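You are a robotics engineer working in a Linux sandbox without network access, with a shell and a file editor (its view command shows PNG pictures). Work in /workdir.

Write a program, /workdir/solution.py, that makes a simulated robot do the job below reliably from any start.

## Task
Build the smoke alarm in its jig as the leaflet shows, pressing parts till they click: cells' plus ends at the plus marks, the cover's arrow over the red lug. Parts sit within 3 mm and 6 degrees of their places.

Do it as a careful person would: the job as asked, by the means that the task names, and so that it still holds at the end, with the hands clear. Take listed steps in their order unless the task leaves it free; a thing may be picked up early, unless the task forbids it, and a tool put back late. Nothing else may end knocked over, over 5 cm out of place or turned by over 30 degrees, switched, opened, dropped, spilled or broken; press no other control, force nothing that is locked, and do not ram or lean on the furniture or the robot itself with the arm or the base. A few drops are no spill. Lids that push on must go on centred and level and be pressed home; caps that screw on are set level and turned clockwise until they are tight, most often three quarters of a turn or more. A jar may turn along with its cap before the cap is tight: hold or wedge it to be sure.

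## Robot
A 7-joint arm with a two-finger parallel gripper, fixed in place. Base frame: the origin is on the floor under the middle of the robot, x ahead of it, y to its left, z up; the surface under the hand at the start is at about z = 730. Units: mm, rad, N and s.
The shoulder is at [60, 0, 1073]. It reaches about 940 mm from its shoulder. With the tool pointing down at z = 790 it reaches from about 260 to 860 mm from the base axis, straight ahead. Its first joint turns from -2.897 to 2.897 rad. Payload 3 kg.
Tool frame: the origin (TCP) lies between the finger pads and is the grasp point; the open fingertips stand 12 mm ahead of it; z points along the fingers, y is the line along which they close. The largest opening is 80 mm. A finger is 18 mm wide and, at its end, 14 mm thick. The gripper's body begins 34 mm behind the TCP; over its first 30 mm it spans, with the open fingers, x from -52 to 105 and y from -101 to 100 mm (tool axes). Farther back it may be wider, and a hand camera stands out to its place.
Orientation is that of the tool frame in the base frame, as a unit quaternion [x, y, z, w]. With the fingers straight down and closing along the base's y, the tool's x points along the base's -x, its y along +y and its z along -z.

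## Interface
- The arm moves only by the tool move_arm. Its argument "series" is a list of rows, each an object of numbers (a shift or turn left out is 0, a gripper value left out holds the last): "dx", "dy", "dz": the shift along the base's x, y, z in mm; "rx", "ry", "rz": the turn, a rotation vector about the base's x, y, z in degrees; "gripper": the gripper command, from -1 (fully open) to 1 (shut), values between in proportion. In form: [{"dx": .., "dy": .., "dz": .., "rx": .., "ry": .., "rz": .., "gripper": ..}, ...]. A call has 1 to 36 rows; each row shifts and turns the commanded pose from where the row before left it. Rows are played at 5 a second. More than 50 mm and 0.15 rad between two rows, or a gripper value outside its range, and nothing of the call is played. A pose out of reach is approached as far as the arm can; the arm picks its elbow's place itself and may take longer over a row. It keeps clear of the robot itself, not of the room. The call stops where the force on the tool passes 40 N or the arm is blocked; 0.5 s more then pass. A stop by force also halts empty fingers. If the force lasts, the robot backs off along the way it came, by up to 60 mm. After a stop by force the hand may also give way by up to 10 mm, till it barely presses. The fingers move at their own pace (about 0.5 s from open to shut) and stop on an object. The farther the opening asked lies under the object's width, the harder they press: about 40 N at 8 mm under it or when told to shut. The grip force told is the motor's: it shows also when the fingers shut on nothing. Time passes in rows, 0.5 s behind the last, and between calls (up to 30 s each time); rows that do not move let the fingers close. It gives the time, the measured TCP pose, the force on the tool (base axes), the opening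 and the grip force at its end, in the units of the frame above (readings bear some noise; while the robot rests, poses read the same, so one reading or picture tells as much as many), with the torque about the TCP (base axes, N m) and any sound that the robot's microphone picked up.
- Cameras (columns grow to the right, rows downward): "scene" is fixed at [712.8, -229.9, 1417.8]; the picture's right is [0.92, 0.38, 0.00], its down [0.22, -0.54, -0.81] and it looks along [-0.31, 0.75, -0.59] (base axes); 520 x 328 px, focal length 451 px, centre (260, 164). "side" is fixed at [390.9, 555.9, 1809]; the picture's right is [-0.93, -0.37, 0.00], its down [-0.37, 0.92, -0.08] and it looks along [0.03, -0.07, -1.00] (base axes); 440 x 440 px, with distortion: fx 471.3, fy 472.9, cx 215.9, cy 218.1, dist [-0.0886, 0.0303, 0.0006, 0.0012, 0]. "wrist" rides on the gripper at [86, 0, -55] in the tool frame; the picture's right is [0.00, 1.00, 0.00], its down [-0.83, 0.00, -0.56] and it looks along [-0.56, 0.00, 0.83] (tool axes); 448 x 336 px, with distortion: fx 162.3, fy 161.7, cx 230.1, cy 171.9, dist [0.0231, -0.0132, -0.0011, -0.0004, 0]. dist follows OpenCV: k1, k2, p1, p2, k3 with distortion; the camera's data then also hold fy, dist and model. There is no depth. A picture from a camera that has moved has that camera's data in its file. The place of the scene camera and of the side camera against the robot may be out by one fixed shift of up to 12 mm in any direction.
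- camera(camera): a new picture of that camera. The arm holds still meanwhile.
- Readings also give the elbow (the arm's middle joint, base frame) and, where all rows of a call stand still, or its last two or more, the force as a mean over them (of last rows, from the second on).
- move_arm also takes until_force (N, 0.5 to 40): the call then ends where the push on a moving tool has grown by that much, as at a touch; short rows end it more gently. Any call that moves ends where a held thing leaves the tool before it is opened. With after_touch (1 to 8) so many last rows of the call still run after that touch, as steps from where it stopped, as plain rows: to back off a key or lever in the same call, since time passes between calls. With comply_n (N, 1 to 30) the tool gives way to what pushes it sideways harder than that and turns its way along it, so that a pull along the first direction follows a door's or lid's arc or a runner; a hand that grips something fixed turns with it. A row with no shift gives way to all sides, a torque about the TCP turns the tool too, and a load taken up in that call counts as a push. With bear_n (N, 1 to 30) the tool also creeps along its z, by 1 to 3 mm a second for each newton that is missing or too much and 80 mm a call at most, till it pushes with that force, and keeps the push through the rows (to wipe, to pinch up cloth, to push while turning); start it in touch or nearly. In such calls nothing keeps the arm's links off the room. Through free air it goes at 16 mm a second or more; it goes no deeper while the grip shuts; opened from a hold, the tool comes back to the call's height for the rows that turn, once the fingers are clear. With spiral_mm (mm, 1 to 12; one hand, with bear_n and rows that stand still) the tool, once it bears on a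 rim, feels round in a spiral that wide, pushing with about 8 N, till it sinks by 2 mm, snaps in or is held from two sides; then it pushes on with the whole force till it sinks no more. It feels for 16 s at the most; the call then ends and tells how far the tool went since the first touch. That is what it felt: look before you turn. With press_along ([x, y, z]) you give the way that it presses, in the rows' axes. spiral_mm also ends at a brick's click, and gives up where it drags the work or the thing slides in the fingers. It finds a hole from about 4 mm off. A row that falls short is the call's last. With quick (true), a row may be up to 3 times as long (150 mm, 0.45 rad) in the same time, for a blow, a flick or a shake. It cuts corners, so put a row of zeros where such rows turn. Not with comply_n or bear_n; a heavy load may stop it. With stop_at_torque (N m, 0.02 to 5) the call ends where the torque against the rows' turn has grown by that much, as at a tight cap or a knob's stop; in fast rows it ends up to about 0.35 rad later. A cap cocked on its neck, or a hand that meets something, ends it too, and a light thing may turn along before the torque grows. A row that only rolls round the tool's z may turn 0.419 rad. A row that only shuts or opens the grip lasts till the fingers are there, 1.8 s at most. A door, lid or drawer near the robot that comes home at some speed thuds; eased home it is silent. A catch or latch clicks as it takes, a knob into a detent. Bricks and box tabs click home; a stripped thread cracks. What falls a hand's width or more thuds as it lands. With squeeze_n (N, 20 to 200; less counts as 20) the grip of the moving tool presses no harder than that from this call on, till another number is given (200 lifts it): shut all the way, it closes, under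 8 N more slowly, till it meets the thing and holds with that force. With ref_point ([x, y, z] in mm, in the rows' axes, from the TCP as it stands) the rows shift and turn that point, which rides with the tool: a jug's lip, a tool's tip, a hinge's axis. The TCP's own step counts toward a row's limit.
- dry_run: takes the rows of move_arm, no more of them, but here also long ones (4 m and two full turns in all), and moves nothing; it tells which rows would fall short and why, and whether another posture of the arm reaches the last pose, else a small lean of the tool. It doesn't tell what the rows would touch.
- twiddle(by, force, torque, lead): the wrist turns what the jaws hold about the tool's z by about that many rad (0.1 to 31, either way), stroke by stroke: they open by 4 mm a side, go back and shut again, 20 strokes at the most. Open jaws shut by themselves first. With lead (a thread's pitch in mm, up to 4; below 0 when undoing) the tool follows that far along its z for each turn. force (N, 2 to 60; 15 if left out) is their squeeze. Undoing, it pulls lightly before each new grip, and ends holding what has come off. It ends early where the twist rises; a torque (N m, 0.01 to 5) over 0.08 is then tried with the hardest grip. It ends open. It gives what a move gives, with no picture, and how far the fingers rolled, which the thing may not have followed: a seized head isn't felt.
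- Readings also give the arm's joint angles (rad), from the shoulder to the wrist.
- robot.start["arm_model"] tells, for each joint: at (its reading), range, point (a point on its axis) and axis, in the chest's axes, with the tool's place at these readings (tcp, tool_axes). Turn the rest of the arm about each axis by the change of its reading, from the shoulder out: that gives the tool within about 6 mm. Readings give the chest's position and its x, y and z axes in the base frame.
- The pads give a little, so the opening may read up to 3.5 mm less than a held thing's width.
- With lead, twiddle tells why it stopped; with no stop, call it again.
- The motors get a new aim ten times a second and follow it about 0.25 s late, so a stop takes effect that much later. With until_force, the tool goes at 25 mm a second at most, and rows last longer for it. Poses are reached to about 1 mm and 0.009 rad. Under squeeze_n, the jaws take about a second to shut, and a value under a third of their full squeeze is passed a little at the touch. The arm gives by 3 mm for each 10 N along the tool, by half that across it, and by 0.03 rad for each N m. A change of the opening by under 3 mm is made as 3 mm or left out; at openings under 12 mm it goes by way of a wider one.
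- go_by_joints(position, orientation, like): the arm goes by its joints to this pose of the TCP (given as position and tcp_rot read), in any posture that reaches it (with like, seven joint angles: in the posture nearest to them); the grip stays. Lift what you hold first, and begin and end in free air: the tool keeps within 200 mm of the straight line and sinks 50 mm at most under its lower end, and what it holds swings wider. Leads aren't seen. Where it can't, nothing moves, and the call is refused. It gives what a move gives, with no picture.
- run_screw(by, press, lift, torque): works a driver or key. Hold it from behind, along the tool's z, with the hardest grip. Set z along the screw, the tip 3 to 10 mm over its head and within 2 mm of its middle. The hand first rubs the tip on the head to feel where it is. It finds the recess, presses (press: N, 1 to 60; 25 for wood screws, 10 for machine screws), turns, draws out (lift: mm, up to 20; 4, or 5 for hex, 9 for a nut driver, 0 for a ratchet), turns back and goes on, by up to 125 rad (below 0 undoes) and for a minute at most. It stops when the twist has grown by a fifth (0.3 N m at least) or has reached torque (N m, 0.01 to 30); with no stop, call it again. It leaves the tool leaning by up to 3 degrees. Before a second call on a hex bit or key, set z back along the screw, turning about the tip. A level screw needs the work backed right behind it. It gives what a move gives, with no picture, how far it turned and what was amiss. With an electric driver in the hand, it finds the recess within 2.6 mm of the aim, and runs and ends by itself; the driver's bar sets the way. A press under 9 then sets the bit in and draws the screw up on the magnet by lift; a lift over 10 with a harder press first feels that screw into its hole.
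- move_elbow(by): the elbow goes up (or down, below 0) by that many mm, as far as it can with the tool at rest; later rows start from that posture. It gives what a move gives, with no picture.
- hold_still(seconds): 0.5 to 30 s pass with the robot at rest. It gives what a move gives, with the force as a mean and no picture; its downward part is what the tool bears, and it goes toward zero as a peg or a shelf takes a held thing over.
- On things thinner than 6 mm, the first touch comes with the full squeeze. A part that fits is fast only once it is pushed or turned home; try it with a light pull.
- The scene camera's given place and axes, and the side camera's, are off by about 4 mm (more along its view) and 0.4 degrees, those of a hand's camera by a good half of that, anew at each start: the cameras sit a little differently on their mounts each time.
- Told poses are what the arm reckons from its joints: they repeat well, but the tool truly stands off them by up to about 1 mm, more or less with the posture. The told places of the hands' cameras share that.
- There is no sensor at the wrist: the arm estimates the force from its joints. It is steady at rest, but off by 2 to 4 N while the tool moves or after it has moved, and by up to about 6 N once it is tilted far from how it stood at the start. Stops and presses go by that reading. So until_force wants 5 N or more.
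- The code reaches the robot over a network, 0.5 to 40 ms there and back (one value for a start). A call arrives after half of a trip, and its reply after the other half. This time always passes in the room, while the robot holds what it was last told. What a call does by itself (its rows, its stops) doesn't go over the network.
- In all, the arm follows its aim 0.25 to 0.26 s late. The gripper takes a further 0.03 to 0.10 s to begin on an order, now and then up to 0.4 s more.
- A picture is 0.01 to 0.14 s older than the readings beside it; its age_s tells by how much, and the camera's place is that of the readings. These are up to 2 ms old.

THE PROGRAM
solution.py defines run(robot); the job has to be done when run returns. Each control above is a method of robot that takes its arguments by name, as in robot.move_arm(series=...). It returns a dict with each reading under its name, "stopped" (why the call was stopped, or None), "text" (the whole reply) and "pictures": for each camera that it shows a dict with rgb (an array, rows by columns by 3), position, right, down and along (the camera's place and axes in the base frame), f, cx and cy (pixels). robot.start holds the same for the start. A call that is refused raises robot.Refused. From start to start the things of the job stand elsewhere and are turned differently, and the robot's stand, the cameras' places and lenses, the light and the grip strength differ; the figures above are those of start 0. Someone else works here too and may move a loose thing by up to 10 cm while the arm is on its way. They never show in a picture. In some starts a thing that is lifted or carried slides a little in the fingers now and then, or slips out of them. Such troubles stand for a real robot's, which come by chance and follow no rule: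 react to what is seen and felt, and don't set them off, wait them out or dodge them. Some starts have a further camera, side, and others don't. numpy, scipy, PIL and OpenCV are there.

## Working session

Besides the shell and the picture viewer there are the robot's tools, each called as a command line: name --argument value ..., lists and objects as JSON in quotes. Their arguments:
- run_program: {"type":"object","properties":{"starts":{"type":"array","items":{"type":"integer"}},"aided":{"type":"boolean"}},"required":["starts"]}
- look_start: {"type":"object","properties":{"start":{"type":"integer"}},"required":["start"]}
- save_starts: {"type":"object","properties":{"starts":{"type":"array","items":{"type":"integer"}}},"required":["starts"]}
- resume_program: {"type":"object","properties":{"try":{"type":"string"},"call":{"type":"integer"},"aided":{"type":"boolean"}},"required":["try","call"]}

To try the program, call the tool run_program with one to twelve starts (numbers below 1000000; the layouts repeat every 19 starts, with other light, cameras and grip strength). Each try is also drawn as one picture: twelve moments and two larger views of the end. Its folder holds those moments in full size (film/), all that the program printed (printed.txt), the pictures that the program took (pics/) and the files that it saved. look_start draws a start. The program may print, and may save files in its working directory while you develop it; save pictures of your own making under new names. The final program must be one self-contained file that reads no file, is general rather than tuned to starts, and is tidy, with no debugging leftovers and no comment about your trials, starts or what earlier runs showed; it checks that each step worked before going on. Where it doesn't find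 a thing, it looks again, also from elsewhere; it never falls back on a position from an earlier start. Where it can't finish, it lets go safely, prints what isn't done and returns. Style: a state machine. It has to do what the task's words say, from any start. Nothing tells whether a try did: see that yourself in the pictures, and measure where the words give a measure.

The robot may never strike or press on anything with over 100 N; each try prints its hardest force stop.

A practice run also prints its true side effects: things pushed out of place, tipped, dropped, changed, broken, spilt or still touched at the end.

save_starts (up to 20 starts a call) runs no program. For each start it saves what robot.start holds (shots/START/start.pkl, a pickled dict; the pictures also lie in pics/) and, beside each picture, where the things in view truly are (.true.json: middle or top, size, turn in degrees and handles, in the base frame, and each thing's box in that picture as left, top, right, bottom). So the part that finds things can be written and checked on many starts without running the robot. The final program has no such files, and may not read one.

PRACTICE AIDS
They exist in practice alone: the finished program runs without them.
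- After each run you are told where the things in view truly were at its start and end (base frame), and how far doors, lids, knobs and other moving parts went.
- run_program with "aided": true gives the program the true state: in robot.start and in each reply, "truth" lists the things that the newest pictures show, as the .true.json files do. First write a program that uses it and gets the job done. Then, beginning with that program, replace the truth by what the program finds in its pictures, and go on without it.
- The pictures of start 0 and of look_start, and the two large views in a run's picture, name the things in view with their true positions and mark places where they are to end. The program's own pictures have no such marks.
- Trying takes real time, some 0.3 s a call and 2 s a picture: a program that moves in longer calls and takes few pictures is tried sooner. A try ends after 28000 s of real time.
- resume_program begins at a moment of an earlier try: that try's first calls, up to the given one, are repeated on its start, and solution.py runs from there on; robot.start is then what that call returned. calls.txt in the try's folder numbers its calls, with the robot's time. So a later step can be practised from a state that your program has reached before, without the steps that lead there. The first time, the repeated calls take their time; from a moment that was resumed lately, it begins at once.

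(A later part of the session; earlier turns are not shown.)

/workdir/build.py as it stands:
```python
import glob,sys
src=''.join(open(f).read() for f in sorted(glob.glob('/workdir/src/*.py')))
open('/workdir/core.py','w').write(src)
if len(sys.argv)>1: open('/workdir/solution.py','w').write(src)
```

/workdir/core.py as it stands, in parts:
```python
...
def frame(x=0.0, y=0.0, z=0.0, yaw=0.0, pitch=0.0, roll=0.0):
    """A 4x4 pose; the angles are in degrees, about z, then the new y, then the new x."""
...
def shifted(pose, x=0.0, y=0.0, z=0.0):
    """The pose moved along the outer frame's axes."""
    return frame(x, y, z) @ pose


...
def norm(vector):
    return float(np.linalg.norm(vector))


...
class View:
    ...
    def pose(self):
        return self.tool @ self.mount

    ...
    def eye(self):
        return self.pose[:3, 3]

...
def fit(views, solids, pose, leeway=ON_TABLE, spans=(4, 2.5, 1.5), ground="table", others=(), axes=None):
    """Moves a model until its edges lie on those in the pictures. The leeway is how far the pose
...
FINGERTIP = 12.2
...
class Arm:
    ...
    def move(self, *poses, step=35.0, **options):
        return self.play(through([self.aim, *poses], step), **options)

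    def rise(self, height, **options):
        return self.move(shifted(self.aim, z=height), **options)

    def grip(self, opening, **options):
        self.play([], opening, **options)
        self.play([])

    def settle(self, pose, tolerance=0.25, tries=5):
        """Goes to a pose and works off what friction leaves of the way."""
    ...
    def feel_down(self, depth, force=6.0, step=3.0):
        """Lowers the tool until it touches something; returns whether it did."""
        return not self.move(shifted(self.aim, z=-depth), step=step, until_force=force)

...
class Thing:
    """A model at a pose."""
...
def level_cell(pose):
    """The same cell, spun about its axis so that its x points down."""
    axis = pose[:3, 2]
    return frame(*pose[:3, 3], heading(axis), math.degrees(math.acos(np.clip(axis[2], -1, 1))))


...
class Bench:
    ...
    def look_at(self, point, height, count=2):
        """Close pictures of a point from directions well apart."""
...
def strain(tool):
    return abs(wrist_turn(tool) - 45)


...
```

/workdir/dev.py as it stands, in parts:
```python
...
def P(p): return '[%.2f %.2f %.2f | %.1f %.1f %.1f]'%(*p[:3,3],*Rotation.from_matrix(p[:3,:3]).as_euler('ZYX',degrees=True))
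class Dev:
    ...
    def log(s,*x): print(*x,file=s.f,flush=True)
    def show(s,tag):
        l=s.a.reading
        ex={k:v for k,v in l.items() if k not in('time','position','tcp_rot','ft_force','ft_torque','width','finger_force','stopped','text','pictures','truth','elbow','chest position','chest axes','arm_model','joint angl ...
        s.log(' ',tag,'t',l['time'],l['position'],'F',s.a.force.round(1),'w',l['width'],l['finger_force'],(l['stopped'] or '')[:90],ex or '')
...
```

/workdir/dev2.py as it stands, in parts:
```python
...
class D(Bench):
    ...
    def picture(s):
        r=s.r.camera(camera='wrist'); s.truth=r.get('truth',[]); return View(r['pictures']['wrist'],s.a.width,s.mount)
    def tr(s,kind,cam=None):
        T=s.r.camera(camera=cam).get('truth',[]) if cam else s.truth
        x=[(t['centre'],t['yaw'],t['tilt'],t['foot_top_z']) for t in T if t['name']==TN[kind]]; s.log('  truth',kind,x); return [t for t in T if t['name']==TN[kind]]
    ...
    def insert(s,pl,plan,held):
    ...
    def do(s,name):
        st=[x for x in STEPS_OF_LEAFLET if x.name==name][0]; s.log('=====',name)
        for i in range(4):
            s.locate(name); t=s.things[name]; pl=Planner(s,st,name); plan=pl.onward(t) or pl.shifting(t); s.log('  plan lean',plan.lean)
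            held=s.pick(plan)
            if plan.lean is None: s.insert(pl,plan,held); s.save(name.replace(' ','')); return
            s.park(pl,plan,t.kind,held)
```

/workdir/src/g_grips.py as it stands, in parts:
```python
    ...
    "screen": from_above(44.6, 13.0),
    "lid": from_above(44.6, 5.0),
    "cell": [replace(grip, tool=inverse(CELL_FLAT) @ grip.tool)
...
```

```bash
cd /workdir && cat src/k_job.py dev.py dev2.py solution.py
```

```text
# ---------------------------------------------------------------- the job

@dataclass
class Step:
    """A part, what it sits on, and its seat there."""
    name: str
    kind: str
    base: str
    seat: np.ndarray
    clicks: bool = True


STEPS_OF_LEAFLET = [
    Step("shell", "shell", "jig", frame(z=JIG_TOP), False),
    Step("board", "board", "shell", frame(z=8), False),
    Step("chamber", "chamber", "board", frame(z=1.7)),
    Step("emitter", "emitter", "chamber", frame(-8, 0, 2.2)),
    Step("receiver", "receiver", "chamber", frame(8, 0, 2.2)),
    Step("pipe", "pipe", "board", frame(-40.2, -20.5, 1.7)),
    Step("radio", "radio", "board", frame(44.85, -11, 1.7)),
    Step("horn", "horn", "board", frame(-43.1, 4, 1.7)),
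    Step("screen", "screen", "board", frame(z=1.7)),
    Step("lid", "lid", "screen", frame(z=22.2)),
    Step("first cell", "cell", "shell", frame(0, 47, 10) @ CELL_FLAT),
    Step("second cell", "cell", "shell", frame(0, -47, 10) @ CELL_FLAT),
    Step("cover", "cover", "shell", frame(z=3)),
    Step("cap", "cap", "cover", frame(z=28)),
    Step("button", "button", "cover", frame(40, -21, 27.2)),
]


@dataclass
class Plan:
    """How to take a part; with a lean it is set down on the table, without it goes to its seat."""
    name: str
    grip: Grip
    lean: float = None


def strain(tool):
    return abs(wrist_turn(tool) - 45)


class Planner:
    """Chooses grips and places for which the hand has room and the arm has reach."""

    def __init__(self, bench, step, name):
        self.bench, self.step, self.name = bench, step, name
        self.relief = bench.relief(without=name)

    def seatings(self, held, grip):
        """The tool's poses that put a held part on its seat, the roomiest first, each with its room."""
        kind = self.step.kind
        seat = self.bench.things[self.step.base].pose @ self.step.seat
        turns = range(0, 360, 15) if kind in ROUND else (0, 180) if kind in TWO_WAY else (0,)
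        tools = [seat @ frame(yaw=turn) @ inverse(held) for turn in turns]
        drop = CELL_DROP if kind == "cell" else 0.0
        rated = [(self.relief.room(shifted(tool, z=drop), grip.width, grip.width + RELEASE), tool) for tool in tools]
        return sorted([pair for pair in rated if pair[0]], key=lambda pair: (-min(pair[0], 7), strain(pair[1])))

    def seating(self, held, grip):
        return next((pair for pair in self.seatings(held, grip) if self.bench.reaches(pair[1])), (0, None))

    def takings(self, thing, grips):
        """The grips that can be had on a thing, the roomiest first, each with its room."""
        rated = [(self.relief.room(thing.pose @ grip.tool, grip.width, grip.opening), grip) for grip in grips]
        rated.sort(key=lambda pair: (-min(pair[0], 7), strain(thing.pose @ pair[1].tool)))
        return ((room, grip) for room, grip in rated if room and self.bench.reaches(thing.pose @ grip.tool))

    def direct(self, thing):
        best, most = None, 0
        for room, grip in self.takings(thing, GRIPS[thing.kind]):
            if min(room, 4) <= most:
                break
            room = min(room, self.seating(inverse(grip.tool), grip)[0], 4)
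            if room > most:
                best, most = Plan(self.name, grip), room
        return best

    def turning(self, thing):
        options = list(turning_grips(thing, self.bench.table))
        for room, grip in self.takings(thing, [grip for grip, _ in options]):
            if room >= 2:
                return Plan(self.name, grip, next(lean for other, lean in options if other is grip))
        return None

    def onward(self, thing):
        """A plan that brings the part nearer to its seat from where it lies, if there is one."""
        return self.direct(thing) if right_way_up(thing) else self.turning(thing)

    def shifting(self, thing):
        for _, grip in self.takings(thing, list(shifting_grips(thing, self.bench.table))):
            return Plan(self.name, grip, 0.0)
        return None

    def parking(self, kind, held, plan, near):
        """The tool's pose that sets a held part down on a free place from which the work can go on."""
        table = self.bench.table
        shape = Thing(kind, tool_pose(0, 0, 0, 0, plan.lean) @ held)
        foot = np.r_[shape.centre[:2], shape.outline[:, 2].min()]
        radius = np.linalg.norm(shape.outline[:, :2] - foot[:2], axis=1).max()
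        for spot in self.bench.spots(near, max(radius + 5, 30), self.relief):
            for turn in sorted(range(-90, 196, 15), key=lambda turn: abs(turn - (110 if plan.lean < 0 else 45))):
                move = frame(*spot, table, bearing(spot) + turn) @ frame(*-foot)
                tool = move @ tool_pose(0, 0, 0, 0, plan.lean)
                if self.relief.room(tool, plan.grip.width, plan.grip.opening) < 7 or not self.bench.reaches(tool):
                    continue
                if self.name != self.step.name or self.onward(resting(kind, tool @ held, table)):
                    return tool
        raise Setback("no free place on the table")


RELEASE = 6.0
CELL_DROP = 8.2
import sys; sys.path.insert(0,'/workdir')
import warnings; warnings.filterwarnings("ignore")
from core import *
import pickle,os
TN={'shell':'alarm shell','board':'green circuit board','chamber':'black sensor chamber','cover':'alarm cover','emitter':'orange emitter','receiver':'purple receiver','horn':'brass horn','pipe':'red light pipe','radio':'blue radio module','screen':'insect screen','lid':'grey chamber lid','cell':'purple cell','button':'teal test button','cap':'yellow dust cap'}
def P(p): return '[%.2f %.2f %.2f | %.1f %.1f %.1f]'%(*p[:3,3],*Rotation.from_matrix(p[:3,:3]).as_euler('ZYX',degrees=True))
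class Dev:
    def __init__(s,robot,state=None):
        s.r=robot; s.a=Arm(robot); s.f=open('log.txt','w'); s.mount=CAMERA_MOUNT; s.S={}
        if state: s.S=pickle.load(open(state,'rb')); s.mount=s.S['mount']; s.jig=s.S['jig']
    def save(s,n): s.S['mount']=s.mount; s.S['jig']=s.jig; pickle.dump(s.S,open(f'/workdir/tmp/st_{n}.pkl','wb')); s.log('SAVED',n,'at t',s.a.reading['time'])
    def log(s,*x): print(*x,file=s.f,flush=True)
    def show(s,tag):
        l=s.a.reading
        ex={k:v for k,v in l.items() if k not in('time','position','tcp_rot','ft_force','ft_torque','width','finger_force','stopped','text','pictures','truth','elbow','chest position','chest axes','arm_model','joint angles','mean force',"joints allow a turn about the tool's z of") and not k.startswith('stop')}
        s.log(' ',tag,'t',l['time'],l['position'],'F',s.a.force.round(1),'w',l['width'],l['finger_force'],(l['stopped'] or '')[:90],ex or '')
    def view(s):
        r=s.r.camera(camera='wrist'); s.truth=r.get('truth',[]); return View(r['pictures']['wrist'],s.a.width,s.mount)
    def tr(s,nm,cam=None):
        T=s.r.camera(camera=cam).get('truth',[]) if cam else s.truth
        x=[(t['centre'],t['yaw'],t['tilt']) for t in T if t['name']==TN[nm]]; s.log('  truth',nm,x); return x
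    def calib(s,J,yaw):
        a=s.a; az=bearing(J); V=[]
        a.move(tool_pose(*J,900,az-80),opening=80)
        for dx,dy,z,y in((0,0,815,-80),(0,0,815,10),(0,0,815,100),(0,0,815,190),(-70,-40,900,100),(70,-40,880,0)):
            c=apply(frame(*J,0,yaw),[dx,dy,z]); a.move(tool_pose(*c,az+y),rest=1); V.append(s.view())
        a.move(tool_pose(*J,800,az),tool_pose(*J,760,az),opening=0); a.feel_down(20); z=a.pose[2,3]-FINGERTIP-JIG_TOP; a.rise(80)
        s.mount,s.jig,sc=calibrate(V,frame(*J,z,yaw)); s.log('calib',P(s.jig),sc,(s.mount-CAMERA_MOUNT)[:3,3].round(2),np.degrees(turn_between(CAMERA_MOUNT,s.mount)).round(2))
    def goto(s,pose,z=820,**k):
        a=s.a; up=a.aim.copy(); up[2,3]=max(z,up[2,3]); over=pose.copy(); over[2,3]=max(z,over[2,3])
        ok=a.move(up,over,pose,**k)
        if not ok: s.show('goto stopped')
    def look(s,c,yaw,z,off=50):
        u=polar(1,yaw); s.goto(tool_pose(c[0]+off*u[0],c[1]+off*u[1],z,yaw),z=z+5,opening=80,rest=1); return s.view()
    def init(s,nm,k=0):
        t=[t for t in s.S.get('truth',s.r.start.get('truth')) if t['name']==TN[nm]][k]
        p=frame(*t['centre'][:2],s.jig[2,3],t['yaw'])
        return p@frame(0,5 if nm=='shell' else 0)
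    def press(s,seat_z,maxf=33):
        a=s.a
        hit=a.feel_down(a.pose[2,3]-seat_z+4,6); s.show('touch dz %.2f'%(a.pose[2,3]-seat_z))
        for i in range(9):
            a.rise(-2,rest=2); s.show('press dz %.2f'%(a.pose[2,3]-seat_z))
            if a.force[2]>maxf-5 or a.stopped: break
        a.move(shifted(a.aim,z=a.pose[2,3]-a.aim[2,3]),rest=1); s.show('eased')
    def pick(s,nm,pose,g,opening,z=820):
        a=s.a; T=pose@g
        s.goto(shifted(T,z=30),z,opening=opening); a.settle(shifted(T,z=12)); a.move(shifted(a.aim,z=-12),step=6,rest=1); s.show('at grasp')
        a.grip(0); s.show('gripped'); held=inverse(a.pose)@pose
        a.rise(20,step=8,rest=1); v=s.view()
        p2,sc=fit([v],MODELS[nm],v.tool@held,(2,2,0.3,1,1,3)); h2=inverse(v.tool)@p2
        s.log('in hand',nm,'%.2f'%sc,P(inverse(held)@h2)); s.tr(nm)
        return h2
    def place(s,nm,held,seat,opening,z=820,above=12,maxf=33):
        a=s.a; T=seat@inverse(held)
        s.goto(shifted(T,z=above+10),z); a.settle(shifted(T,z=above)); s.show('above '+P(T)); s.view()
        s.press(T[2,3],maxf); s.log('  part at',P(inverse(s.jig)@a.pose@held))
        a.grip(opening); a.rise(40,step=15); s.show('released')

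    def loc(s,nm,yaws,z,off=50,lee=(5,5,.5,0,0,20),p=None):
        if p is None: p=s.init(nm)
        V=[s.look(p[:3,3],y,z,off) for y in yaws]
        q,sc=fit(V,MODELS[nm],p,lee); s.log('located',nm,P(q),'%.2f'%sc); s.tr(nm); return q
    def poke(s,T,maxf=36):
        a=s.a
        s.goto(shifted(T,z=10),T[2,3]+30,opening=0); s.press(T[2,3],maxf); a.rise(30,step=15)
_take=Arm.take
def take(self,reading):
    _take(self,reading)
    t=reading['text']
    for l in t.split('\n'):
        if any(k in l.lower() for k in('click','sound','heard','thud','snap')):
            open('sounds.txt','a').write('%s %s\n'%(reading['time'],l[:300]))
Arm.take=take
LY={'emitter':(3.95,18.5),'receiver':(3.95,18.5),'pipe':(5.65,21.5),'radio':(6.3,19.5)}
def lying(nm,x,y,z,yaw): return frame(x,y,z+LY[nm][0],yaw,90)@frame(z=-LY[nm][1]/2)
def loc_lying(d,nm,yaws,c=None):
    p=d.init(nm) if c is None else c; V=[d.look(p[:3,3],y,775,45) for y in yaws]; t=d.tr(nm)[0]; R=[]
    for y in range(0,360,90):
        q,sc=fit(V,MODELS[nm],lying(nm,*t[0][:2],d.jig[2,3],t[1]+y),(3,3,.3,0,0,15)); R.append((sc,y,q))
    d.log('lying',nm,[(round(r[0],2),r[1]) for r in R]); return max(R,key=lambda r:r[0])[2]
def stand(d,nm,p,spot,Y,l1=50,l2=-33,corner=12.5,opening=24):
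    a=d.a; top=heading(p[:3,2]); z0=d.jig[2,3]; L=math.radians(abs(l1))
    c=apply(p,[0,0,corner+12*math.sin(L)-9*math.cos(L)])
    T=tool_pose(c[0],c[1],z0+12.2*math.cos(L)+9*math.sin(L)+0.8,top+(0 if l1>0 else 180),l1)
    d.log('pick',P(T),a.kinematics.solve(T) is not None)
    H=tool_pose(c[0],c[1],840,top+(0 if l1>0 else 180)); a.move(shifted(a.aim,z=840-a.aim[2,3]),opening=opening); a.repose(H); d.show('reposed')
    a.move(shifted(T,z=60),shifted(T,z=15)); a.settle(shifted(T,z=10)); a.move(shifted(a.aim,z=-10),step=4,rest=1); d.show('at grasp'); d.view()
    a.grip(0); d.show('gripped'); held=inverse(a.pose)@p
    a.rise(30,step=10,rest=1); v=d.view(); d.tr(nm)
    p2,sc=fit([v],MODELS[nm],v.tool@held,(1,1,1,5,5,5)); d.log('in hand %.2f'%sc,P(inverse(held)@inverse(v.tool)@p2))
    U=tool_pose(*spot,0,Y,l2); q=U@held; low=min(apply(q,[(sx*LY[nm][0],0,0) for sx in(-1,1)])[:,2])
    U=shifted(U,spot[0]-q[0,3],spot[1]-q[1,3],z0-low); d.log('put',P(U),a.kinematics.solve(U) is not None)
    a.rise(50); a.move(tool_pose(*U[:2,3],840,Y),shifted(U,z=60),shifted(U,z=6),rest=1); d.show('over'); d.view(); d.tr(nm)
    a.feel_down(8,5,1.0); d.show('down %.2f'%(a.pose[2,3]-U[2,3])); d.tr(nm,'wrist')
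    a.grip(opening+6); d.tr(nm,'wrist'); q=a.pose@held
    a.move(a.aim@frame(z=-25),step=8); a.rise(50); a.move(tool_pose(*spot,830,Y)); d.tr(nm,'wrist')
    return frame(q[0,3],q[1,3],z0,heading(q[:3,1])-90)
def from_truth(t,z0):
    nm=[k for k,v in TN.items() if v==t['name']]
    if not nm: return None
    nm=nm[0]; c=t['centre']
    if nm=='cell': return Thing(nm,frame(*c,t['yaw'],90))
    if t['tilt']>60: return Thing(nm,lying(nm,c[0],c[1],z0,t['yaw']+(0 if nm=='pipe' else 180)))
    return Thing(nm,frame(c[0],c[1],z0,t['yaw'])@frame(0,5 if nm=='shell' else 0))
def leaflet(jig): return Thing('leaflet',jig@frame(0,153,0,0,0,62))
from dev import *
class D(Bench):
    def __init__(s,robot,state):
        super().__init__(robot); s.f=open('log.txt','w'); s.a=s.arm; s.r=robot
        S=pickle.load(open(f'/workdir/tmp/st_{state}.pkl','rb')); s.mount=S['mount']; jig=S['jig']; z0=jig[2,3]
        if 'things' in S: s.things={k:Thing(*v) for k,v in S['things'].items()}
        else:
            for t in S['truth']:
                x=from_truth(t,z0)
                if x: s.things[x.kind if x.kind!='cell' else 'second cell' if 'first cell' in s.things else 'first cell']=x
            s.things.update(jig=Thing('jig',jig),leaflet=leaflet(jig),**{k:Thing(k,S[k]) for k in('shell','board','chamber')})
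        s.bare=apply(jig,[(x,y,0) for x in range(-320,321,20) for y in range(-160,121,20)])[:,:2]
        s.clutter=[(lambda t:t.patch)(Thing('board',jig@frame(x,y,-6))) for x,y in((-230,-80),(-250,-170))]
    log=Dev.log; show=Dev.show
    def save(s,n): pickle.dump(dict(mount=s.mount,jig=s.jig,things={k:(t.kind,t.pose) for k,t in s.things.items()}),open(f'/workdir/tmp/st_{n}.pkl','wb')); s.log('SAVED',n,'at t',s.a.reading['time'])
    def picture(s):
        r=s.r.camera(camera='wrist'); s.truth=r.get('truth',[]); return View(r['pictures']['wrist'],s.a.width,s.mount)
    def tr(s,kind,cam=None):
        T=s.r.camera(camera=cam).get('truth',[]) if cam else s.truth
        x=[(t['centre'],t['yaw'],t['tilt'],t['foot_top_z']) for t in T if t['name']==TN[kind]]; s.log('  truth',kind,x); return [t for t in T if t['name']==TN[kind]]
    def locate(s,name):
        t=s.things[name]
        if abs(s.a.joints[2])>0.9: s.untwist(); s.show('untwisted')
        V=s.look_at(t.centre,t.outline[:,2].max()-s.table+30); T=s.tr(t.kind)
        T=min(T,key=lambda u:norm(np.array(u['centre'])-t.centre))
        if norm(np.array(T['centre'][:2])-t.centre[:2])>8: s.log('MOVED'); s.things[name]=from_truth(T,s.table); return s.locate(name)
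        lee=(4,4,3,3,3,15) if t.kind=='cell' else (4,4,.3,0,0,15)
        p,sc=fit(V,t.solids,t.pose,lee,others=s.neighbours(t.centre,name))
        if t.kind=='cell': p=level_cell(p)
        s.things[name]=Thing(t.kind,p); s.log('located',name,P(p),'%.2f'%sc)
    def pick(s,plan):
        a=s.a; t=s.things[plan.name]; g=plan.grip; T=t.pose@g.tool
        up=max(12,t.outline[:,2].max()+8-apply(T,finger_points(g.width,g.opening))[:,2].min())
        s.travel(shifted(T,z=up),g.opening); a.settle(shifted(T,z=up)); v=s.picture()
        p,sc=fit([v],t.solids,t.pose,(1,1,0,0,0,2),spans=(2.5,1.5),others=s.neighbours(t.centre,plan.name)); s.log('  pregrasp %.2f'%sc,(p-t.pose)[:3,3].round(2),'up',round(up,1),P(T))
        if sc<0.4: s.log('LOW'); s.tr(t.kind); p=t.pose
        a.move(shifted(a.aim,*(p@g.tool-T)[:3,3])); a.feel_down(up,8,5); s.show('at grasp')
        a.grip(0); s.show('gripped'); held=inverse(a.pose)@p; del s.things[plan.name]
        a.rise(15,step=8,rest=1); v=s.picture(); s.tr(t.kind)
        return s.inhand(v,t.kind,held)
    def inhand(s,v,kind,held):
        p2,sc=fit([v],MODELS[kind],v.tool@held,(1,1,0.3,1,1,2),spans=(2.5,1.5),others=s.neighbours(v.tool[:3,3])); h2=inverse(v.tool)@p2
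        s.log('  in hand %.2f'%sc,P(h2@inverse(held)),'held',P(h2)); return h2
    def park(s,pl,plan,kind,held):
        a=s.a; T=pl.parking(kind,held,plan,a.pose[:3,3]); s.log('  park',P(T),'wrist',wrist_turn(T))
        s.travel(shifted(T,z=12),load=Thing(kind,held).outline); s.picture(); s.tr(kind)
        a.move(shifted(T,z=3),step=5); a.feel_down(5,5,1); s.show('down %.2f'%(a.pose[2,3]-T[2,3]))
        s.things[plan.name]=resting(kind,a.pose@held,s.table); a.grip(plan.grip.opening); s.picture(); s.tr(kind); a.rise(25,step=8)
    def press(s,z,maxf):
        a=s.a; c=a.clicks
        for i in range(10):
            a.rise(-1.7,rest=2); s.show('press dz %.2f'%(a.pose[2,3]-z))
            if a.force[2]>maxf-5 or a.stopped or a.clicks>c: break
        a.move(shifted(a.aim,z=a.pose[2,3]-a.aim[2,3]),rest=1); s.show('eased dz %.2f'%(a.pose[2,3]-z))
        return a.clicks>c
    def refit(s,V,name,lee=(1.5,1.5,0,0,0,2),extra=()):
        t=s.things[name]; p,sc=fit(V,t.solids,t.pose,lee,spans=(2.5,1.5),others=s.neighbours(t.centre,name)+list(extra)); s.log('  refit',name,'%.2f'%sc,P(inverse(t.pose)@p),'in jig',P(inverse(s.jig)@p))
        if sc>0.4: s.things[name]=Thing(t.kind,p)
    def insert(s,pl,plan,held):
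        a=s.a; st=pl.step; kind=st.kind; room,T=pl.seating(held,plan.grip); s.log('  seat room',room,'yaw in jig',wrap(heading(T[:3,1])-90-heading(s.jig[:3,0])))
        load=Thing(kind,held).outline; entry=max(0,-pl.relief.gap(apply(T,load),2))
        s.travel(shifted(T,z=entry+12),load=load); v=s.picture(); h2=s.inhand(v,kind,held); held=h2
        if st.base!='screen': s.refit([v],st.base,extra=[(MODELS[kind],v.tool@held)])
        T=min((t for _,t in pl.seatings(held,plan.grip)),key=lambda t:norm(turn_between(t,T)))
        a.settle(shifted(T,z=entry+3)); s.show('entry %.1f'%entry); c=a.clicks
        a.feel_down(entry+6,6,2); s.show('touch dz %.2f'%(a.pose[2,3]-T[2,3]))
        if kind!='cell' and a.clicks==c: s.press(T[2,3],22)
        s.log('  part at',P(inverse(s.things[st.base].pose)@a.pose@held))
        a.grip(plan.grip.width+RELEASE); s.show('opened'); a.rise(25,step=10)
        seat=T@held; s.things[st.name]=Thing(kind,seat)
        if a.clicks==c:
            top=s.things[st.name].outline[:,2].max(); op=34 if kind=='screen' else 0
            U=tool_pose(*seat[:2,3],top+FINGERTIP,heading(T[:3,1])-90)
            a.grip(op); a.move(shifted(U,z=12)); a.feel_down(18,6,2); s.show('poke dz %.2f'%(a.pose[2,3]-U[2,3])); s.press(U[2,3],38); a.rise(25)
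        V=s.look_at(s.things[st.name].centre,s.things[st.name].outline[:,2].max()-s.table+25); s.tr(kind); s.refit(V,st.name,(1.5,1.5,1.5,1,1,3))
        if kind=='screen': s.things[st.name]=Thing(kind,seat)
    def do(s,name):
        st=[x for x in STEPS_OF_LEAFLET if x.name==name][0]; s.log('=====',name)
        for i in range(4):
            s.locate(name); t=s.things[name]; pl=Planner(s,st,name); plan=pl.onward(t) or pl.shifting(t); s.log('  plan lean',plan.lean)
            held=s.pick(plan)
            if plan.lean is None: s.insert(pl,plan,held); s.save(name.replace(' ','')); return
            s.park(pl,plan,t.kind,held)
import sys; sys.path.insert(0,'/workdir')
from dev import *
def run(robot):
    d=Dev(robot,'/workdir/tmp/st_board.pkl'); a=d.a; sh=d.S['shell']
    for x,y,yaw in((0,0,90),(-50,0,90),(24,-22,90),(-24,-22,90),(28,22,90),(-25,5,0)):
        d.goto(sh@tool_pose(x,y,20+FINGERTIP,yaw),790,opening=0); a.feel_down(20,6,2); d.log('touch',x,y,round(a.pose[2,3]-FINGERTIP,2))
    for y in(0,90,180):
      for c in((-24,-22),(28,22)):
        d.goto(sh@tool_pose(*c,22+FINGERTIP,y+90),790,opening=40,rest=1); d.view()
    p=d.loc('board',(0,90),790,30)
    h=d.pick('board',p,tool_pose(46.1,19.1,8+FINGERTIP,0),24)
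    T=sh@frame(z=8)@inverse(h); d.goto(shifted(T,z=22),800); a.settle(shifted(T,z=12))
    for i in range(14): a.rise(-1,rest=2); d.show('down %.2f'%(a.pose[2,3]-T[2,3]))
    a.move(shifted(a.aim,z=a.pose[2,3]-a.aim[2,3])); a.grip(20); a.rise(40)
    U=sh@tool_pose(0,0,9.7+FINGERTIP,90); d.goto(shifted(U,z=10),795,opening=0); a.feel_down(14,6,2); d.show('touch')
    a.rise(-11,step=2,rest=12); d.show('held')
    for step in(2,3.5):
        a.rise(-14,step=step); d.show('hard'); a.move(shifted(U,z=3),rest=1); a.feel_down(8,6,2); d.show('touch'); a.rise(-10,step=2)
    a.rise(40); d.view(); d.tr('board')
```

View /workdir/tmp/leaf.png

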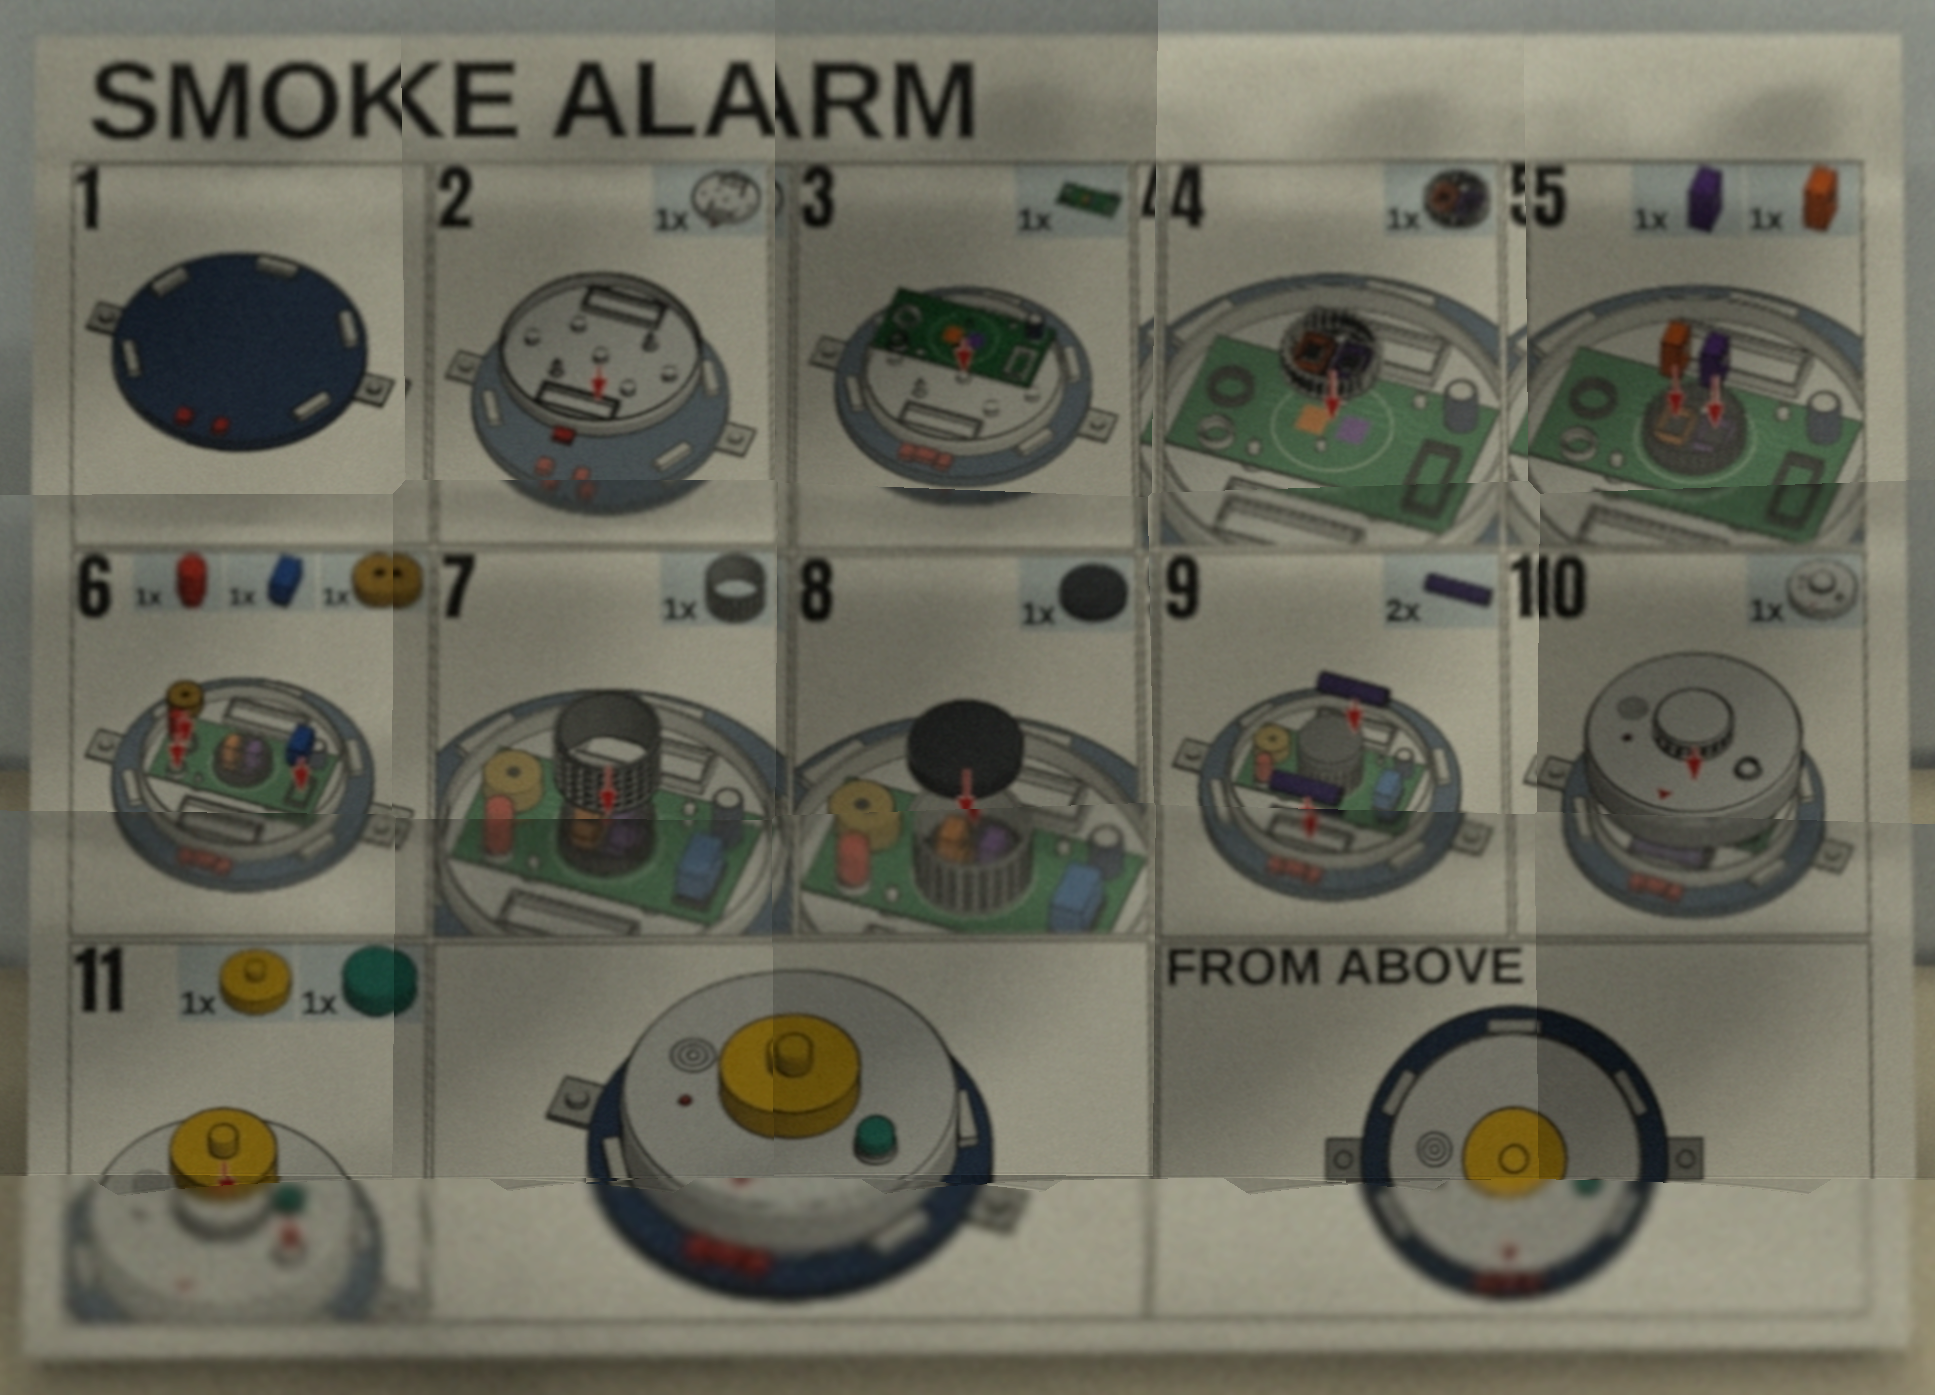

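```bash
cd /workdir && python3 build.py && cat > solution.py <<'EOF'
import sys; sys.path.insert(0,'/workdir')
from dev2 import *
def run(robot):
    d=D(robot,'screen'); a=d.a; b=d.things['board'].pose
    d.log('board',P(b)); d.show('start')
    p=np.array([-40.2,-20.5,24.4]); c=np.array([46.1,19.1,18.8+3.5]); m=(p+c)/2
    best=None
    for s in (1,-1):
        y=s*(c-p)/norm(c-p); x=np.cross(y,(0,0,-1)); x/=norm(x); z=np.cross(x,y)
        T=np.eye(4); T[:3,:3]=np.c_[x,y,z]; T[:3,3]=m-z*FINGERTIP; T=b@T
        if best is None or strain(T)<strain(best): best=T
    T=best; d.log(P(T))
    a.rise(30); a.grip(80); a.move(shifted(T,z=40)); a.settle(shifted(T,z=10)); d.picture(); d.tr('pipe'); d.tr('board')
    a.feel_down(16,6,2); d.show('touch dz %.2f'%(a.pose[2,3]-T[2,3])); c=a.clicks
    for i in range(12):
        a.rise(-1.5,rest=2); d.show('press dz %.2f'%(a.pose[2,3]-T[2,3])); d.log('   torque',a.reading['ft_torque']); d.picture(); d.tr('pipe'); d.tr('board')
        if a.force[2]>35 or a.stopped or a.clicks>c: break
    a.rise(30); d.picture(); d.tr('pipe'); d.tr('board')
EOF
```

```text
(no output)
```

resume_program --try "013_start6" --call 583 --aided true

```text
start 6: the program ran to its end; ended at 699 s after 28 calls; force stops 0; side effects: none; picture: runs/016_start6/film.png
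truly, at the start (base frame, mm): alarm shell middle [590.0, 278.0, 738.0], turned -85.0 degrees; green circuit board middle [446.0, 120.0, 739.0], turned 12.0 degrees; insect screen middle [646.0, 130.0, 743.0], turned -18.0 degrees; black sensor chamber middle [399.0, 199.0, 735.0], turned 179.0 degrees; orange emitter middle [434.0, 20.0, 734.0], turned 110.0 degrees; purple receiver middle [356.0, -153.0, 734.0], turned -97.0 degrees; brass horn middle [343.0, 122.0, 738.0], turned -16.0 degrees; blue radio module middle [655.0, -54.0, 736.0], turned 13.0 degrees; red light pipe middle [463.0, -90.0, 736.0], turned -108.0 degrees; grey chamber lid middle [373.0, -21.0, 736.0], turned 65.0 degrees; purple cell middle [371.0, 336.0, 737.0], turned 80.0 degrees; purple cell middle [445.0, 250.0, 740.0], turned -89.0 degrees; alarm cover middle [539.0, -232.0, 752.0], turned 33.0 degrees; teal test button middle [504.0, -105.0, 736.0], turned -160.0 degrees; yellow dust cap middle [376.0, -330.0, 744.0], turned -172.0 degrees; leaflet middle [789.0, 10.0, 863.0], turned -90.0 degrees
truly, at the end (base frame, mm): alarm shell middle [535.0, 11.0, 748.0], turned -90.0 degrees; green circuit board middle [540.0, 12.0, 757.0], turned -90.0 degrees; insect screen middle [540.0, 12.0, 763.0], turned 16.0 degrees; black sensor chamber middle [540.0, 12.0, 755.0], turned -89.0 degrees; orange emitter middle [540.0, 20.0, 761.0], turned 90.0 degrees; purple receiver middle [540.0, 4.0, 761.0], turned -90.0 degrees; brass horn middle [544.0, 55.0, 758.0], turned -39.0 degrees; blue radio module middle [529.0, -33.0, 760.0], turned -90.0 degrees; red light pipe middle [519.0, 51.0, 761.0], turned -1.0 degrees; grey chamber lid middle [373.0, -21.0, 736.0], turned 65.0 degrees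; purple cell middle [371.0, 336.0, 737.0], turned 80.0 degrees; purple cell middle [445.0, 250.0, 740.0], turned -89.0 degrees; alarm cover middle [539.0, -232.0, 752.0], turned 33.0 degrees; teal test button middle [504.0, -105.0, 736.0], turned -160.0 degrees; yellow dust cap middle [376.0, -330.0, 744.0], turned -172.0 degrees; leaflet middle [789.0, 10.0, 863.0], turned -90.0 degrees
```

```bash
cd /workdir && D=$(ls -d runs/* | tail -1); cut -c1-170 $D/log.txt | sed 's/stopped in row.*/STOP/'
```

```text
board [540.05 11.94 748.28 | -89.6 0.1 -0.3]
  start t 678.6 [583.7, 1.7, 801.9] F [-0.4  0.  -1.7] w 39.5 0.0  {'taken': ''}
[539.64 8.66 783.82 | -154.9 -0.2 178.5]
  truth pipe [([519.0, 51.0, 762.0], -1.0, 0, [751.0, 773.0])]
  truth board [([540.0, 12.0, 757.0], -89.0, 0, [748.0, 767.0])]
  touch dz 0.58 t 690.1 [540.5, 8.6, 784.4] F [ 1.3 -0.7  1.7] w 79.4 0.0 STOP
  press dz 0.28 t 691.3 [540.2, 8.3, 784.1] F [ 1.8 -0.5  4.1] w 79.4 0.0  
   torque [0.24, 0.27, 0.02]
  truth pipe [([519.0, 51.0, 762.0], -2.0, 1, [751.0, 774.0])]
  truth board [([540.0, 12.0, 757.0], -89.0, 0, [748.0, 767.0])]
  press dz 0.18 t 692.4 [540.5, 8.9, 784.0] F [ 0.3 -1.2  6.2] w 79.4 0.0  
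   torque [0.28, 0.32, 0.12]
  truth pipe [([519.0, 52.0, 762.0], -2.0, 0, [751.0, 773.0])]
  truth board [([540.0, 12.0, 758.0], -89.0, 1, [748.0, 768.0])]
  press dz -0.02 t 693.6 [540.6, 8.5, 783.8] F [ 0.4 -0.6  8.4] w 79.4 0.4  
   torque [0.37, 0.37, 0.11]
  truth pipe [([519.0, 52.0, 762.0], -2.0, 1, [751.0, 773.0])]
  truth board [([540.0, 12.0, 758.0], -89.0, 1, [747.0, 769.0])]
  press dz -0.32 t 694.7 [540.9, 8.2, 783.5] F [-0.3 -0.7 10.6] w 79.6 0.1  
   torque [0.5, 0.38, 0.08]
  truth pipe [([520.0, 52.0, 762.0], -2.0, 1, [750.0, 773.0])]
  truth board [([540.0, 12.0, 758.0], -89.0, 2, [747.0, 769.0])]
  press dz -0.62 t 695.9 [541.4, 8.3, 783.2] F [-0.9 -1.7 13.2] w 79.4 0.1  
   torque [0.58, 0.4, 0.17]
  truth pipe [([520.0, 52.0, 762.0], -1.0, 2, [750.0, 773.0])]
  truth board [([540.0, 12.0, 758.0], -89.0, 1, [747.0, 769.0])]
  press dz -0.92 t 697.0 [541.5, 8.4, 782.9] F [-0.5 -1.7 16.9] w 79.4 0.1  
   torque [0.7, 0.41, 0.26]
  truth pipe [([520.0, 52.0, 762.0], -1.0, 3, [750.0, 773.0])]
  truth board [([540.0, 12.0, 758.0], -89.0, 1, [747.0, 768.0])]
  press dz -1.82 t 698.2 [541.4, 7.8, 782.0] F [-1.7 -2.6 18.5] w 79.3 0.1  {'heard': 'snap'}
   torque [0.73, 0.39, 0.25]
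  truth pipe [([520.0, 51.0, 761.0], -1.0, 3, [749.0, 773.0])]
  truth board [([540.0, 12.0, 758.0], -90.0, 1, [748.0, 767.0])]
  truth pipe [([519.0, 51.0, 761.0], -1.0, 0, [750.0, 772.0])]
  truth board [([540.0, 12.0, 757.0], -90.0, 0, [748.0, 767.0])]
```

```bash
cd /workdir
sed -i 's/"lid": from_above(44.6, 5.0)/"lid": from_above(44.6, 6.3)/' src/g_grips.py && python3 build.py && tail -3 runs/016_start6/calls.txt | cut -c1-150 && cat > solution.py <<'EOF'
import sys; sys.path.insert(0,'/workdir')
from dev2 import *
def run(robot):
    d=D(robot,'screen'); a=d.a
    d.do('lid')
EOF
```

```text
609 698.2 s camera
610 699.0 s move_arm
611 699.0 s camera
```

resume_program --try "016_start6" --call 611 --aided true

```text
start 6: the program ran to its end; ended at 747 s after 44 calls; force stops 0; side effects: none; picture: runs/017_start6/film.png
truly, at the start (base frame, mm): alarm shell middle [590.0, 278.0, 738.0], turned -85.0 degrees; green circuit board middle [446.0, 120.0, 739.0], turned 12.0 degrees; insect screen middle [646.0, 130.0, 743.0], turned -18.0 degrees; black sensor chamber middle [399.0, 199.0, 735.0], turned 179.0 degrees; orange emitter middle [434.0, 20.0, 734.0], turned 110.0 degrees; purple receiver middle [356.0, -153.0, 734.0], turned -97.0 degrees; brass horn middle [343.0, 122.0, 738.0], turned -16.0 degrees; blue radio module middle [655.0, -54.0, 736.0], turned 13.0 degrees; red light pipe middle [463.0, -90.0, 736.0], turned -108.0 degrees; grey chamber lid middle [373.0, -21.0, 736.0], turned 65.0 degrees; purple cell middle [371.0, 336.0, 737.0], turned 80.0 degrees; purple cell middle [445.0, 250.0, 740.0], turned -89.0 degrees; alarm cover middle [539.0, -232.0, 752.0], turned 33.0 degrees; teal test button middle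 [504.0, -105.0, 736.0], turned -160.0 degrees; yellow dust cap middle [376.0, -330.0, 744.0], turned -172.0 degrees; leaflet middle [789.0, 10.0, 863.0], turned -90.0 degrees
truly, at the end (base frame, mm): alarm shell middle [535.0, 11.0, 748.0], turned -90.0 degrees; green circuit board middle [540.0, 12.0, 757.0], turned -90.0 degrees; insect screen middle [540.0, 11.0, 763.0], turned 15.0 degrees; brass horn middle [544.0, 55.0, 758.0], turned -39.0 degrees; blue radio module middle [530.0, -33.0, 760.0], turned -90.0 degrees; red light pipe middle [519.0, 51.0, 761.0], turned -1.0 degrees; grey chamber lid middle [540.0, 11.0, 779.0], turned 70.0 degrees; purple cell middle [371.0, 336.0, 737.0], turned 80.0 degrees; purple cell middle [445.0, 250.0, 740.0], turned -89.0 degrees; alarm cover middle [539.0, -232.0, 752.0], turned 33.0 degrees; teal test button middle [504.0, -105.0, 736.0], turned -160.0 degrees; yellow dust cap middle [376.0, -330.0, 744.0], turned -172.0 degrees; leaflet middle [789.0, 10.0, 863.0], turned -90.0 degrees
```

```bash
cd /workdir && D=$(ls -d runs/* | tail -1); cut -c1-170 $D/log.txt | sed 's/stopped in row.*/STOP/'
```

```text
===== lid
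  truth lid [([373.0, -21.0, 736.0], 65.0, 0, [730.0, 742.0])]
located lid [372.62 -20.79 730.10 | 68.9 0.0 0.0] 0.97
  plan lean None
  pregrasp 0.98 [0.25 0.21 0.  ] up 13.5 [372.62 -20.79 748.60 | -141.1 0.0 -180.0]
  at grasp t 710.7 [372.6, -21.2, 749.3] F [-1.3  0.2  1.4] w 53.5 0.1  
  gripped t 712.8 [372.3, -20.7, 749.2] F [-1.1 -0.4 -1.4] w 42.7 31.0  
  truth lid [([373.0, -21.0, 751.0], 65.0, 0, [745.0, 758.0])]
  in hand 0.90 [0.08 0.10 -0.02 | -0.0 -0.5 -0.1] held [-0.59 -0.20 19.08 | 150.0 0.4 179.7]
  seat room 11 yaw in jig 135.43006782165327
  in hand 0.97 [0.03 0.08 0.03 | 0.0 -0.2 0.1] held [-0.64 -0.16 19.11 | 150.0 0.5 179.5]
  entry 4.3 t 719.3 [539.8, 11.5, 798.5] F [-0.3 -1.4  0.2] w 42.7 30.8  
  touch dz 1.79 t 721.1 [540.7, 11.3, 793.1] F [-0.4  0.2  2.5] w 42.7 31.3 STOP
  press dz 1.69 t 722.3 [540.3, 11.7, 793.0] F [-0.4 -0.3  5.1] w 42.7 31.3  
  press dz 1.59 t 723.4 [540.3, 11.5, 792.9] F [0.4 0.2 7.2] w 42.7 30.7  
  press dz 1.39 t 724.5 [540.7, 11.5, 792.7] F [-2.8 -0.3 12.6] w 42.7 30.5  
  press dz 1.29 t 725.6 [540.7, 11.4, 792.6] F [-3.   0.4 17.2] w 42.7 30.8  
  eased dz 1.69 t 726.5 [540.2, 11.6, 793.0] F [0.1 0.1 2. ] w 42.7 31.1  
  part at [0.39 -0.04 23.91 | 60.1 -0.3 -0.2]
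  opened t 728.5 [539.6, 11.5, 792.4] F [ 0.7  0.7 -0.3] w 50.8 0.1  
  poke dz 2.50 t 734.1 [539.8, 12.0, 798.8] F [-0.5 -0.7  0.2] w 0.0 24.4 STOP
  press dz 2.30 t 735.2 [540.2, 11.9, 798.6] F [-1.2 -0.3  4.8] w 0.0 24.2  
  press dz 2.30 t 736.3 [540.3, 11.6, 798.6] F [-0.5  0.3  7. ] w 0.0 24.5  
  press dz 2.20 t 737.5 [540.6, 11.8, 798.5] F [-1.  -0.8 11.9] w 0.0 24.8  
  press dz 2.00 t 738.6 [540.9, 12.0, 798.3] F [-2.6 -0.9 16.6] w 0.0 24.4  
  press dz 1.90 t 739.7 [540.9, 12.1, 798.2] F [-4.1 -1.1 19.4] w 0.0 24.0  
  press dz 1.10 t 740.8 [540.8, 12.1, 797.4] F [-5.  -1.7 22.6] w 0.0 24.0  {'heard': 'snap'}
  eased dz 1.10 t 741.7 [539.7, 12.2, 797.4] F [0.7 0.8 2.9] w 0.0 24.4  
  truth lid [([540.0, 11.0, 779.0], 70.0, 0, [773.0, 785.0])]
  refit lid 0.84 [-0.11 0.80 0.74 | -0.0 -0.5 0.2] in jig [-1.06 -0.50 42.73 | 165.4 -0.5 0.5]
SAVED lid at t 747.0
```

```bash
cd /workdir && sed -i 's/frame(z=22.2))/frame(z=23.2))/' src/k_job.py && python3 build.py && tail -1 runs/017_start6/calls.txt | cut -c1-150 && cat > solution.py <<'EOF'
import sys; sys.path.insert(0,'/workdir')
from dev2 import *
def run(robot):
    d=D(robot,'lid'); a=d.a
    for name in('first cell','second cell'):
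        t=d.things[name]; V=d.look_at(t.centre,45); d.tr('cell')
        R=[fit(V,t.solids,t.pose@frame(pitch=k),(4,4,3,5,5,15)) for k in(0,180)]; d.log(name,[(P(p),round(s,2)) for p,s in R])
        d.things[name]=Thing('cell',level_cell(max(R,key=lambda r:r[1])[0]))
    d.do('first cell')
    d.do('second cell')
EOF
```

```text
655 747.0 s camera
```

resume_program --try "017_start6" --call 655 --aided true

```text
start 6: the program crashed; ended at 774 s after 26 calls; force stops 0; side effects: sa cell1 is still touched; picture: runs/018_start6/film.png
truly, at the start (base frame, mm): alarm shell middle [590.0, 278.0, 738.0], turned -85.0 degrees; green circuit board middle [446.0, 120.0, 739.0], turned 12.0 degrees; insect screen middle [646.0, 130.0, 743.0], turned -18.0 degrees; black sensor chamber middle [399.0, 199.0, 735.0], turned 179.0 degrees; orange emitter middle [434.0, 20.0, 734.0], turned 110.0 degrees; purple receiver middle [356.0, -153.0, 734.0], turned -97.0 degrees; brass horn middle [343.0, 122.0, 738.0], turned -16.0 degrees; blue radio module middle [655.0, -54.0, 736.0], turned 13.0 degrees; red light pipe middle [463.0, -90.0, 736.0], turned -108.0 degrees; grey chamber lid middle [373.0, -21.0, 736.0], turned 65.0 degrees; purple cell middle [371.0, 336.0, 737.0], turned 80.0 degrees; purple cell middle [445.0, 250.0, 740.0], turned -89.0 degrees; alarm cover middle [539.0, -232.0, 752.0], turned 33.0 degrees; teal test button middle [504.0, -105.0, 736.0], turned -160.0 degrees; yellow dust cap middle [376.0, -330.0, 744.0], turned -172.0 degrees; leaflet middle [789.0, 10.0, 863.0], turned -90.0 degrees
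truly, at the end (base frame, mm): alarm shell middle [535.0, 11.0, 748.0], turned -90.0 degrees; green circuit board middle [540.0, 12.0, 757.0], turned -90.0 degrees; insect screen middle [540.0, 11.0, 763.0], turned 15.0 degrees; brass horn middle [544.0, 55.0, 758.0], turned -39.0 degrees; blue radio module middle [530.0, -33.0, 760.0], turned -90.0 degrees; red light pipe middle [519.0, 51.0, 761.0], turned -1.0 degrees; grey chamber lid middle [540.0, 11.0, 779.0], turned 70.0 degrees; purple cell middle [371.0, 335.0, 752.0], turned 80.0 degrees; purple cell middle [445.0, 250.0, 740.0], turned -89.0 degrees; alarm cover middle [539.0, -232.0, 752.0], turned 33.0 degrees; teal test button middle [504.0, -105.0, 736.0], turned -160.0 degrees; yellow dust cap middle [376.0, -330.0, 744.0], turned -172.0 degrees
Traceback (most recent call last):
  File "solution.py", line 9, in run
    d.do('first cell')
    ~~~~^^^^^^^^^^^^^^
  File "/workdir/dev2.py", line 83, in do
    s.park(pl,plan,t.kind,held)
    ~~~~~~^^^^^^^^^^^^^^^^^^^^^
  File "/workdir/dev2.py", line 45, in park
    a=s.a; T=pl.parking(kind,held,plan,a.pose[:3,3]); s.log('  park',P(T),'wrist',wrist_turn(T))
             ~~~~~~~~~~^^^^^^^^^^^^^^^^^^^^^^^^^^^^^
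  File "/workdir/core.py", line 1085, in parking
    raise Setback("no free place on the table")
core.Setback: no free place on the table
```

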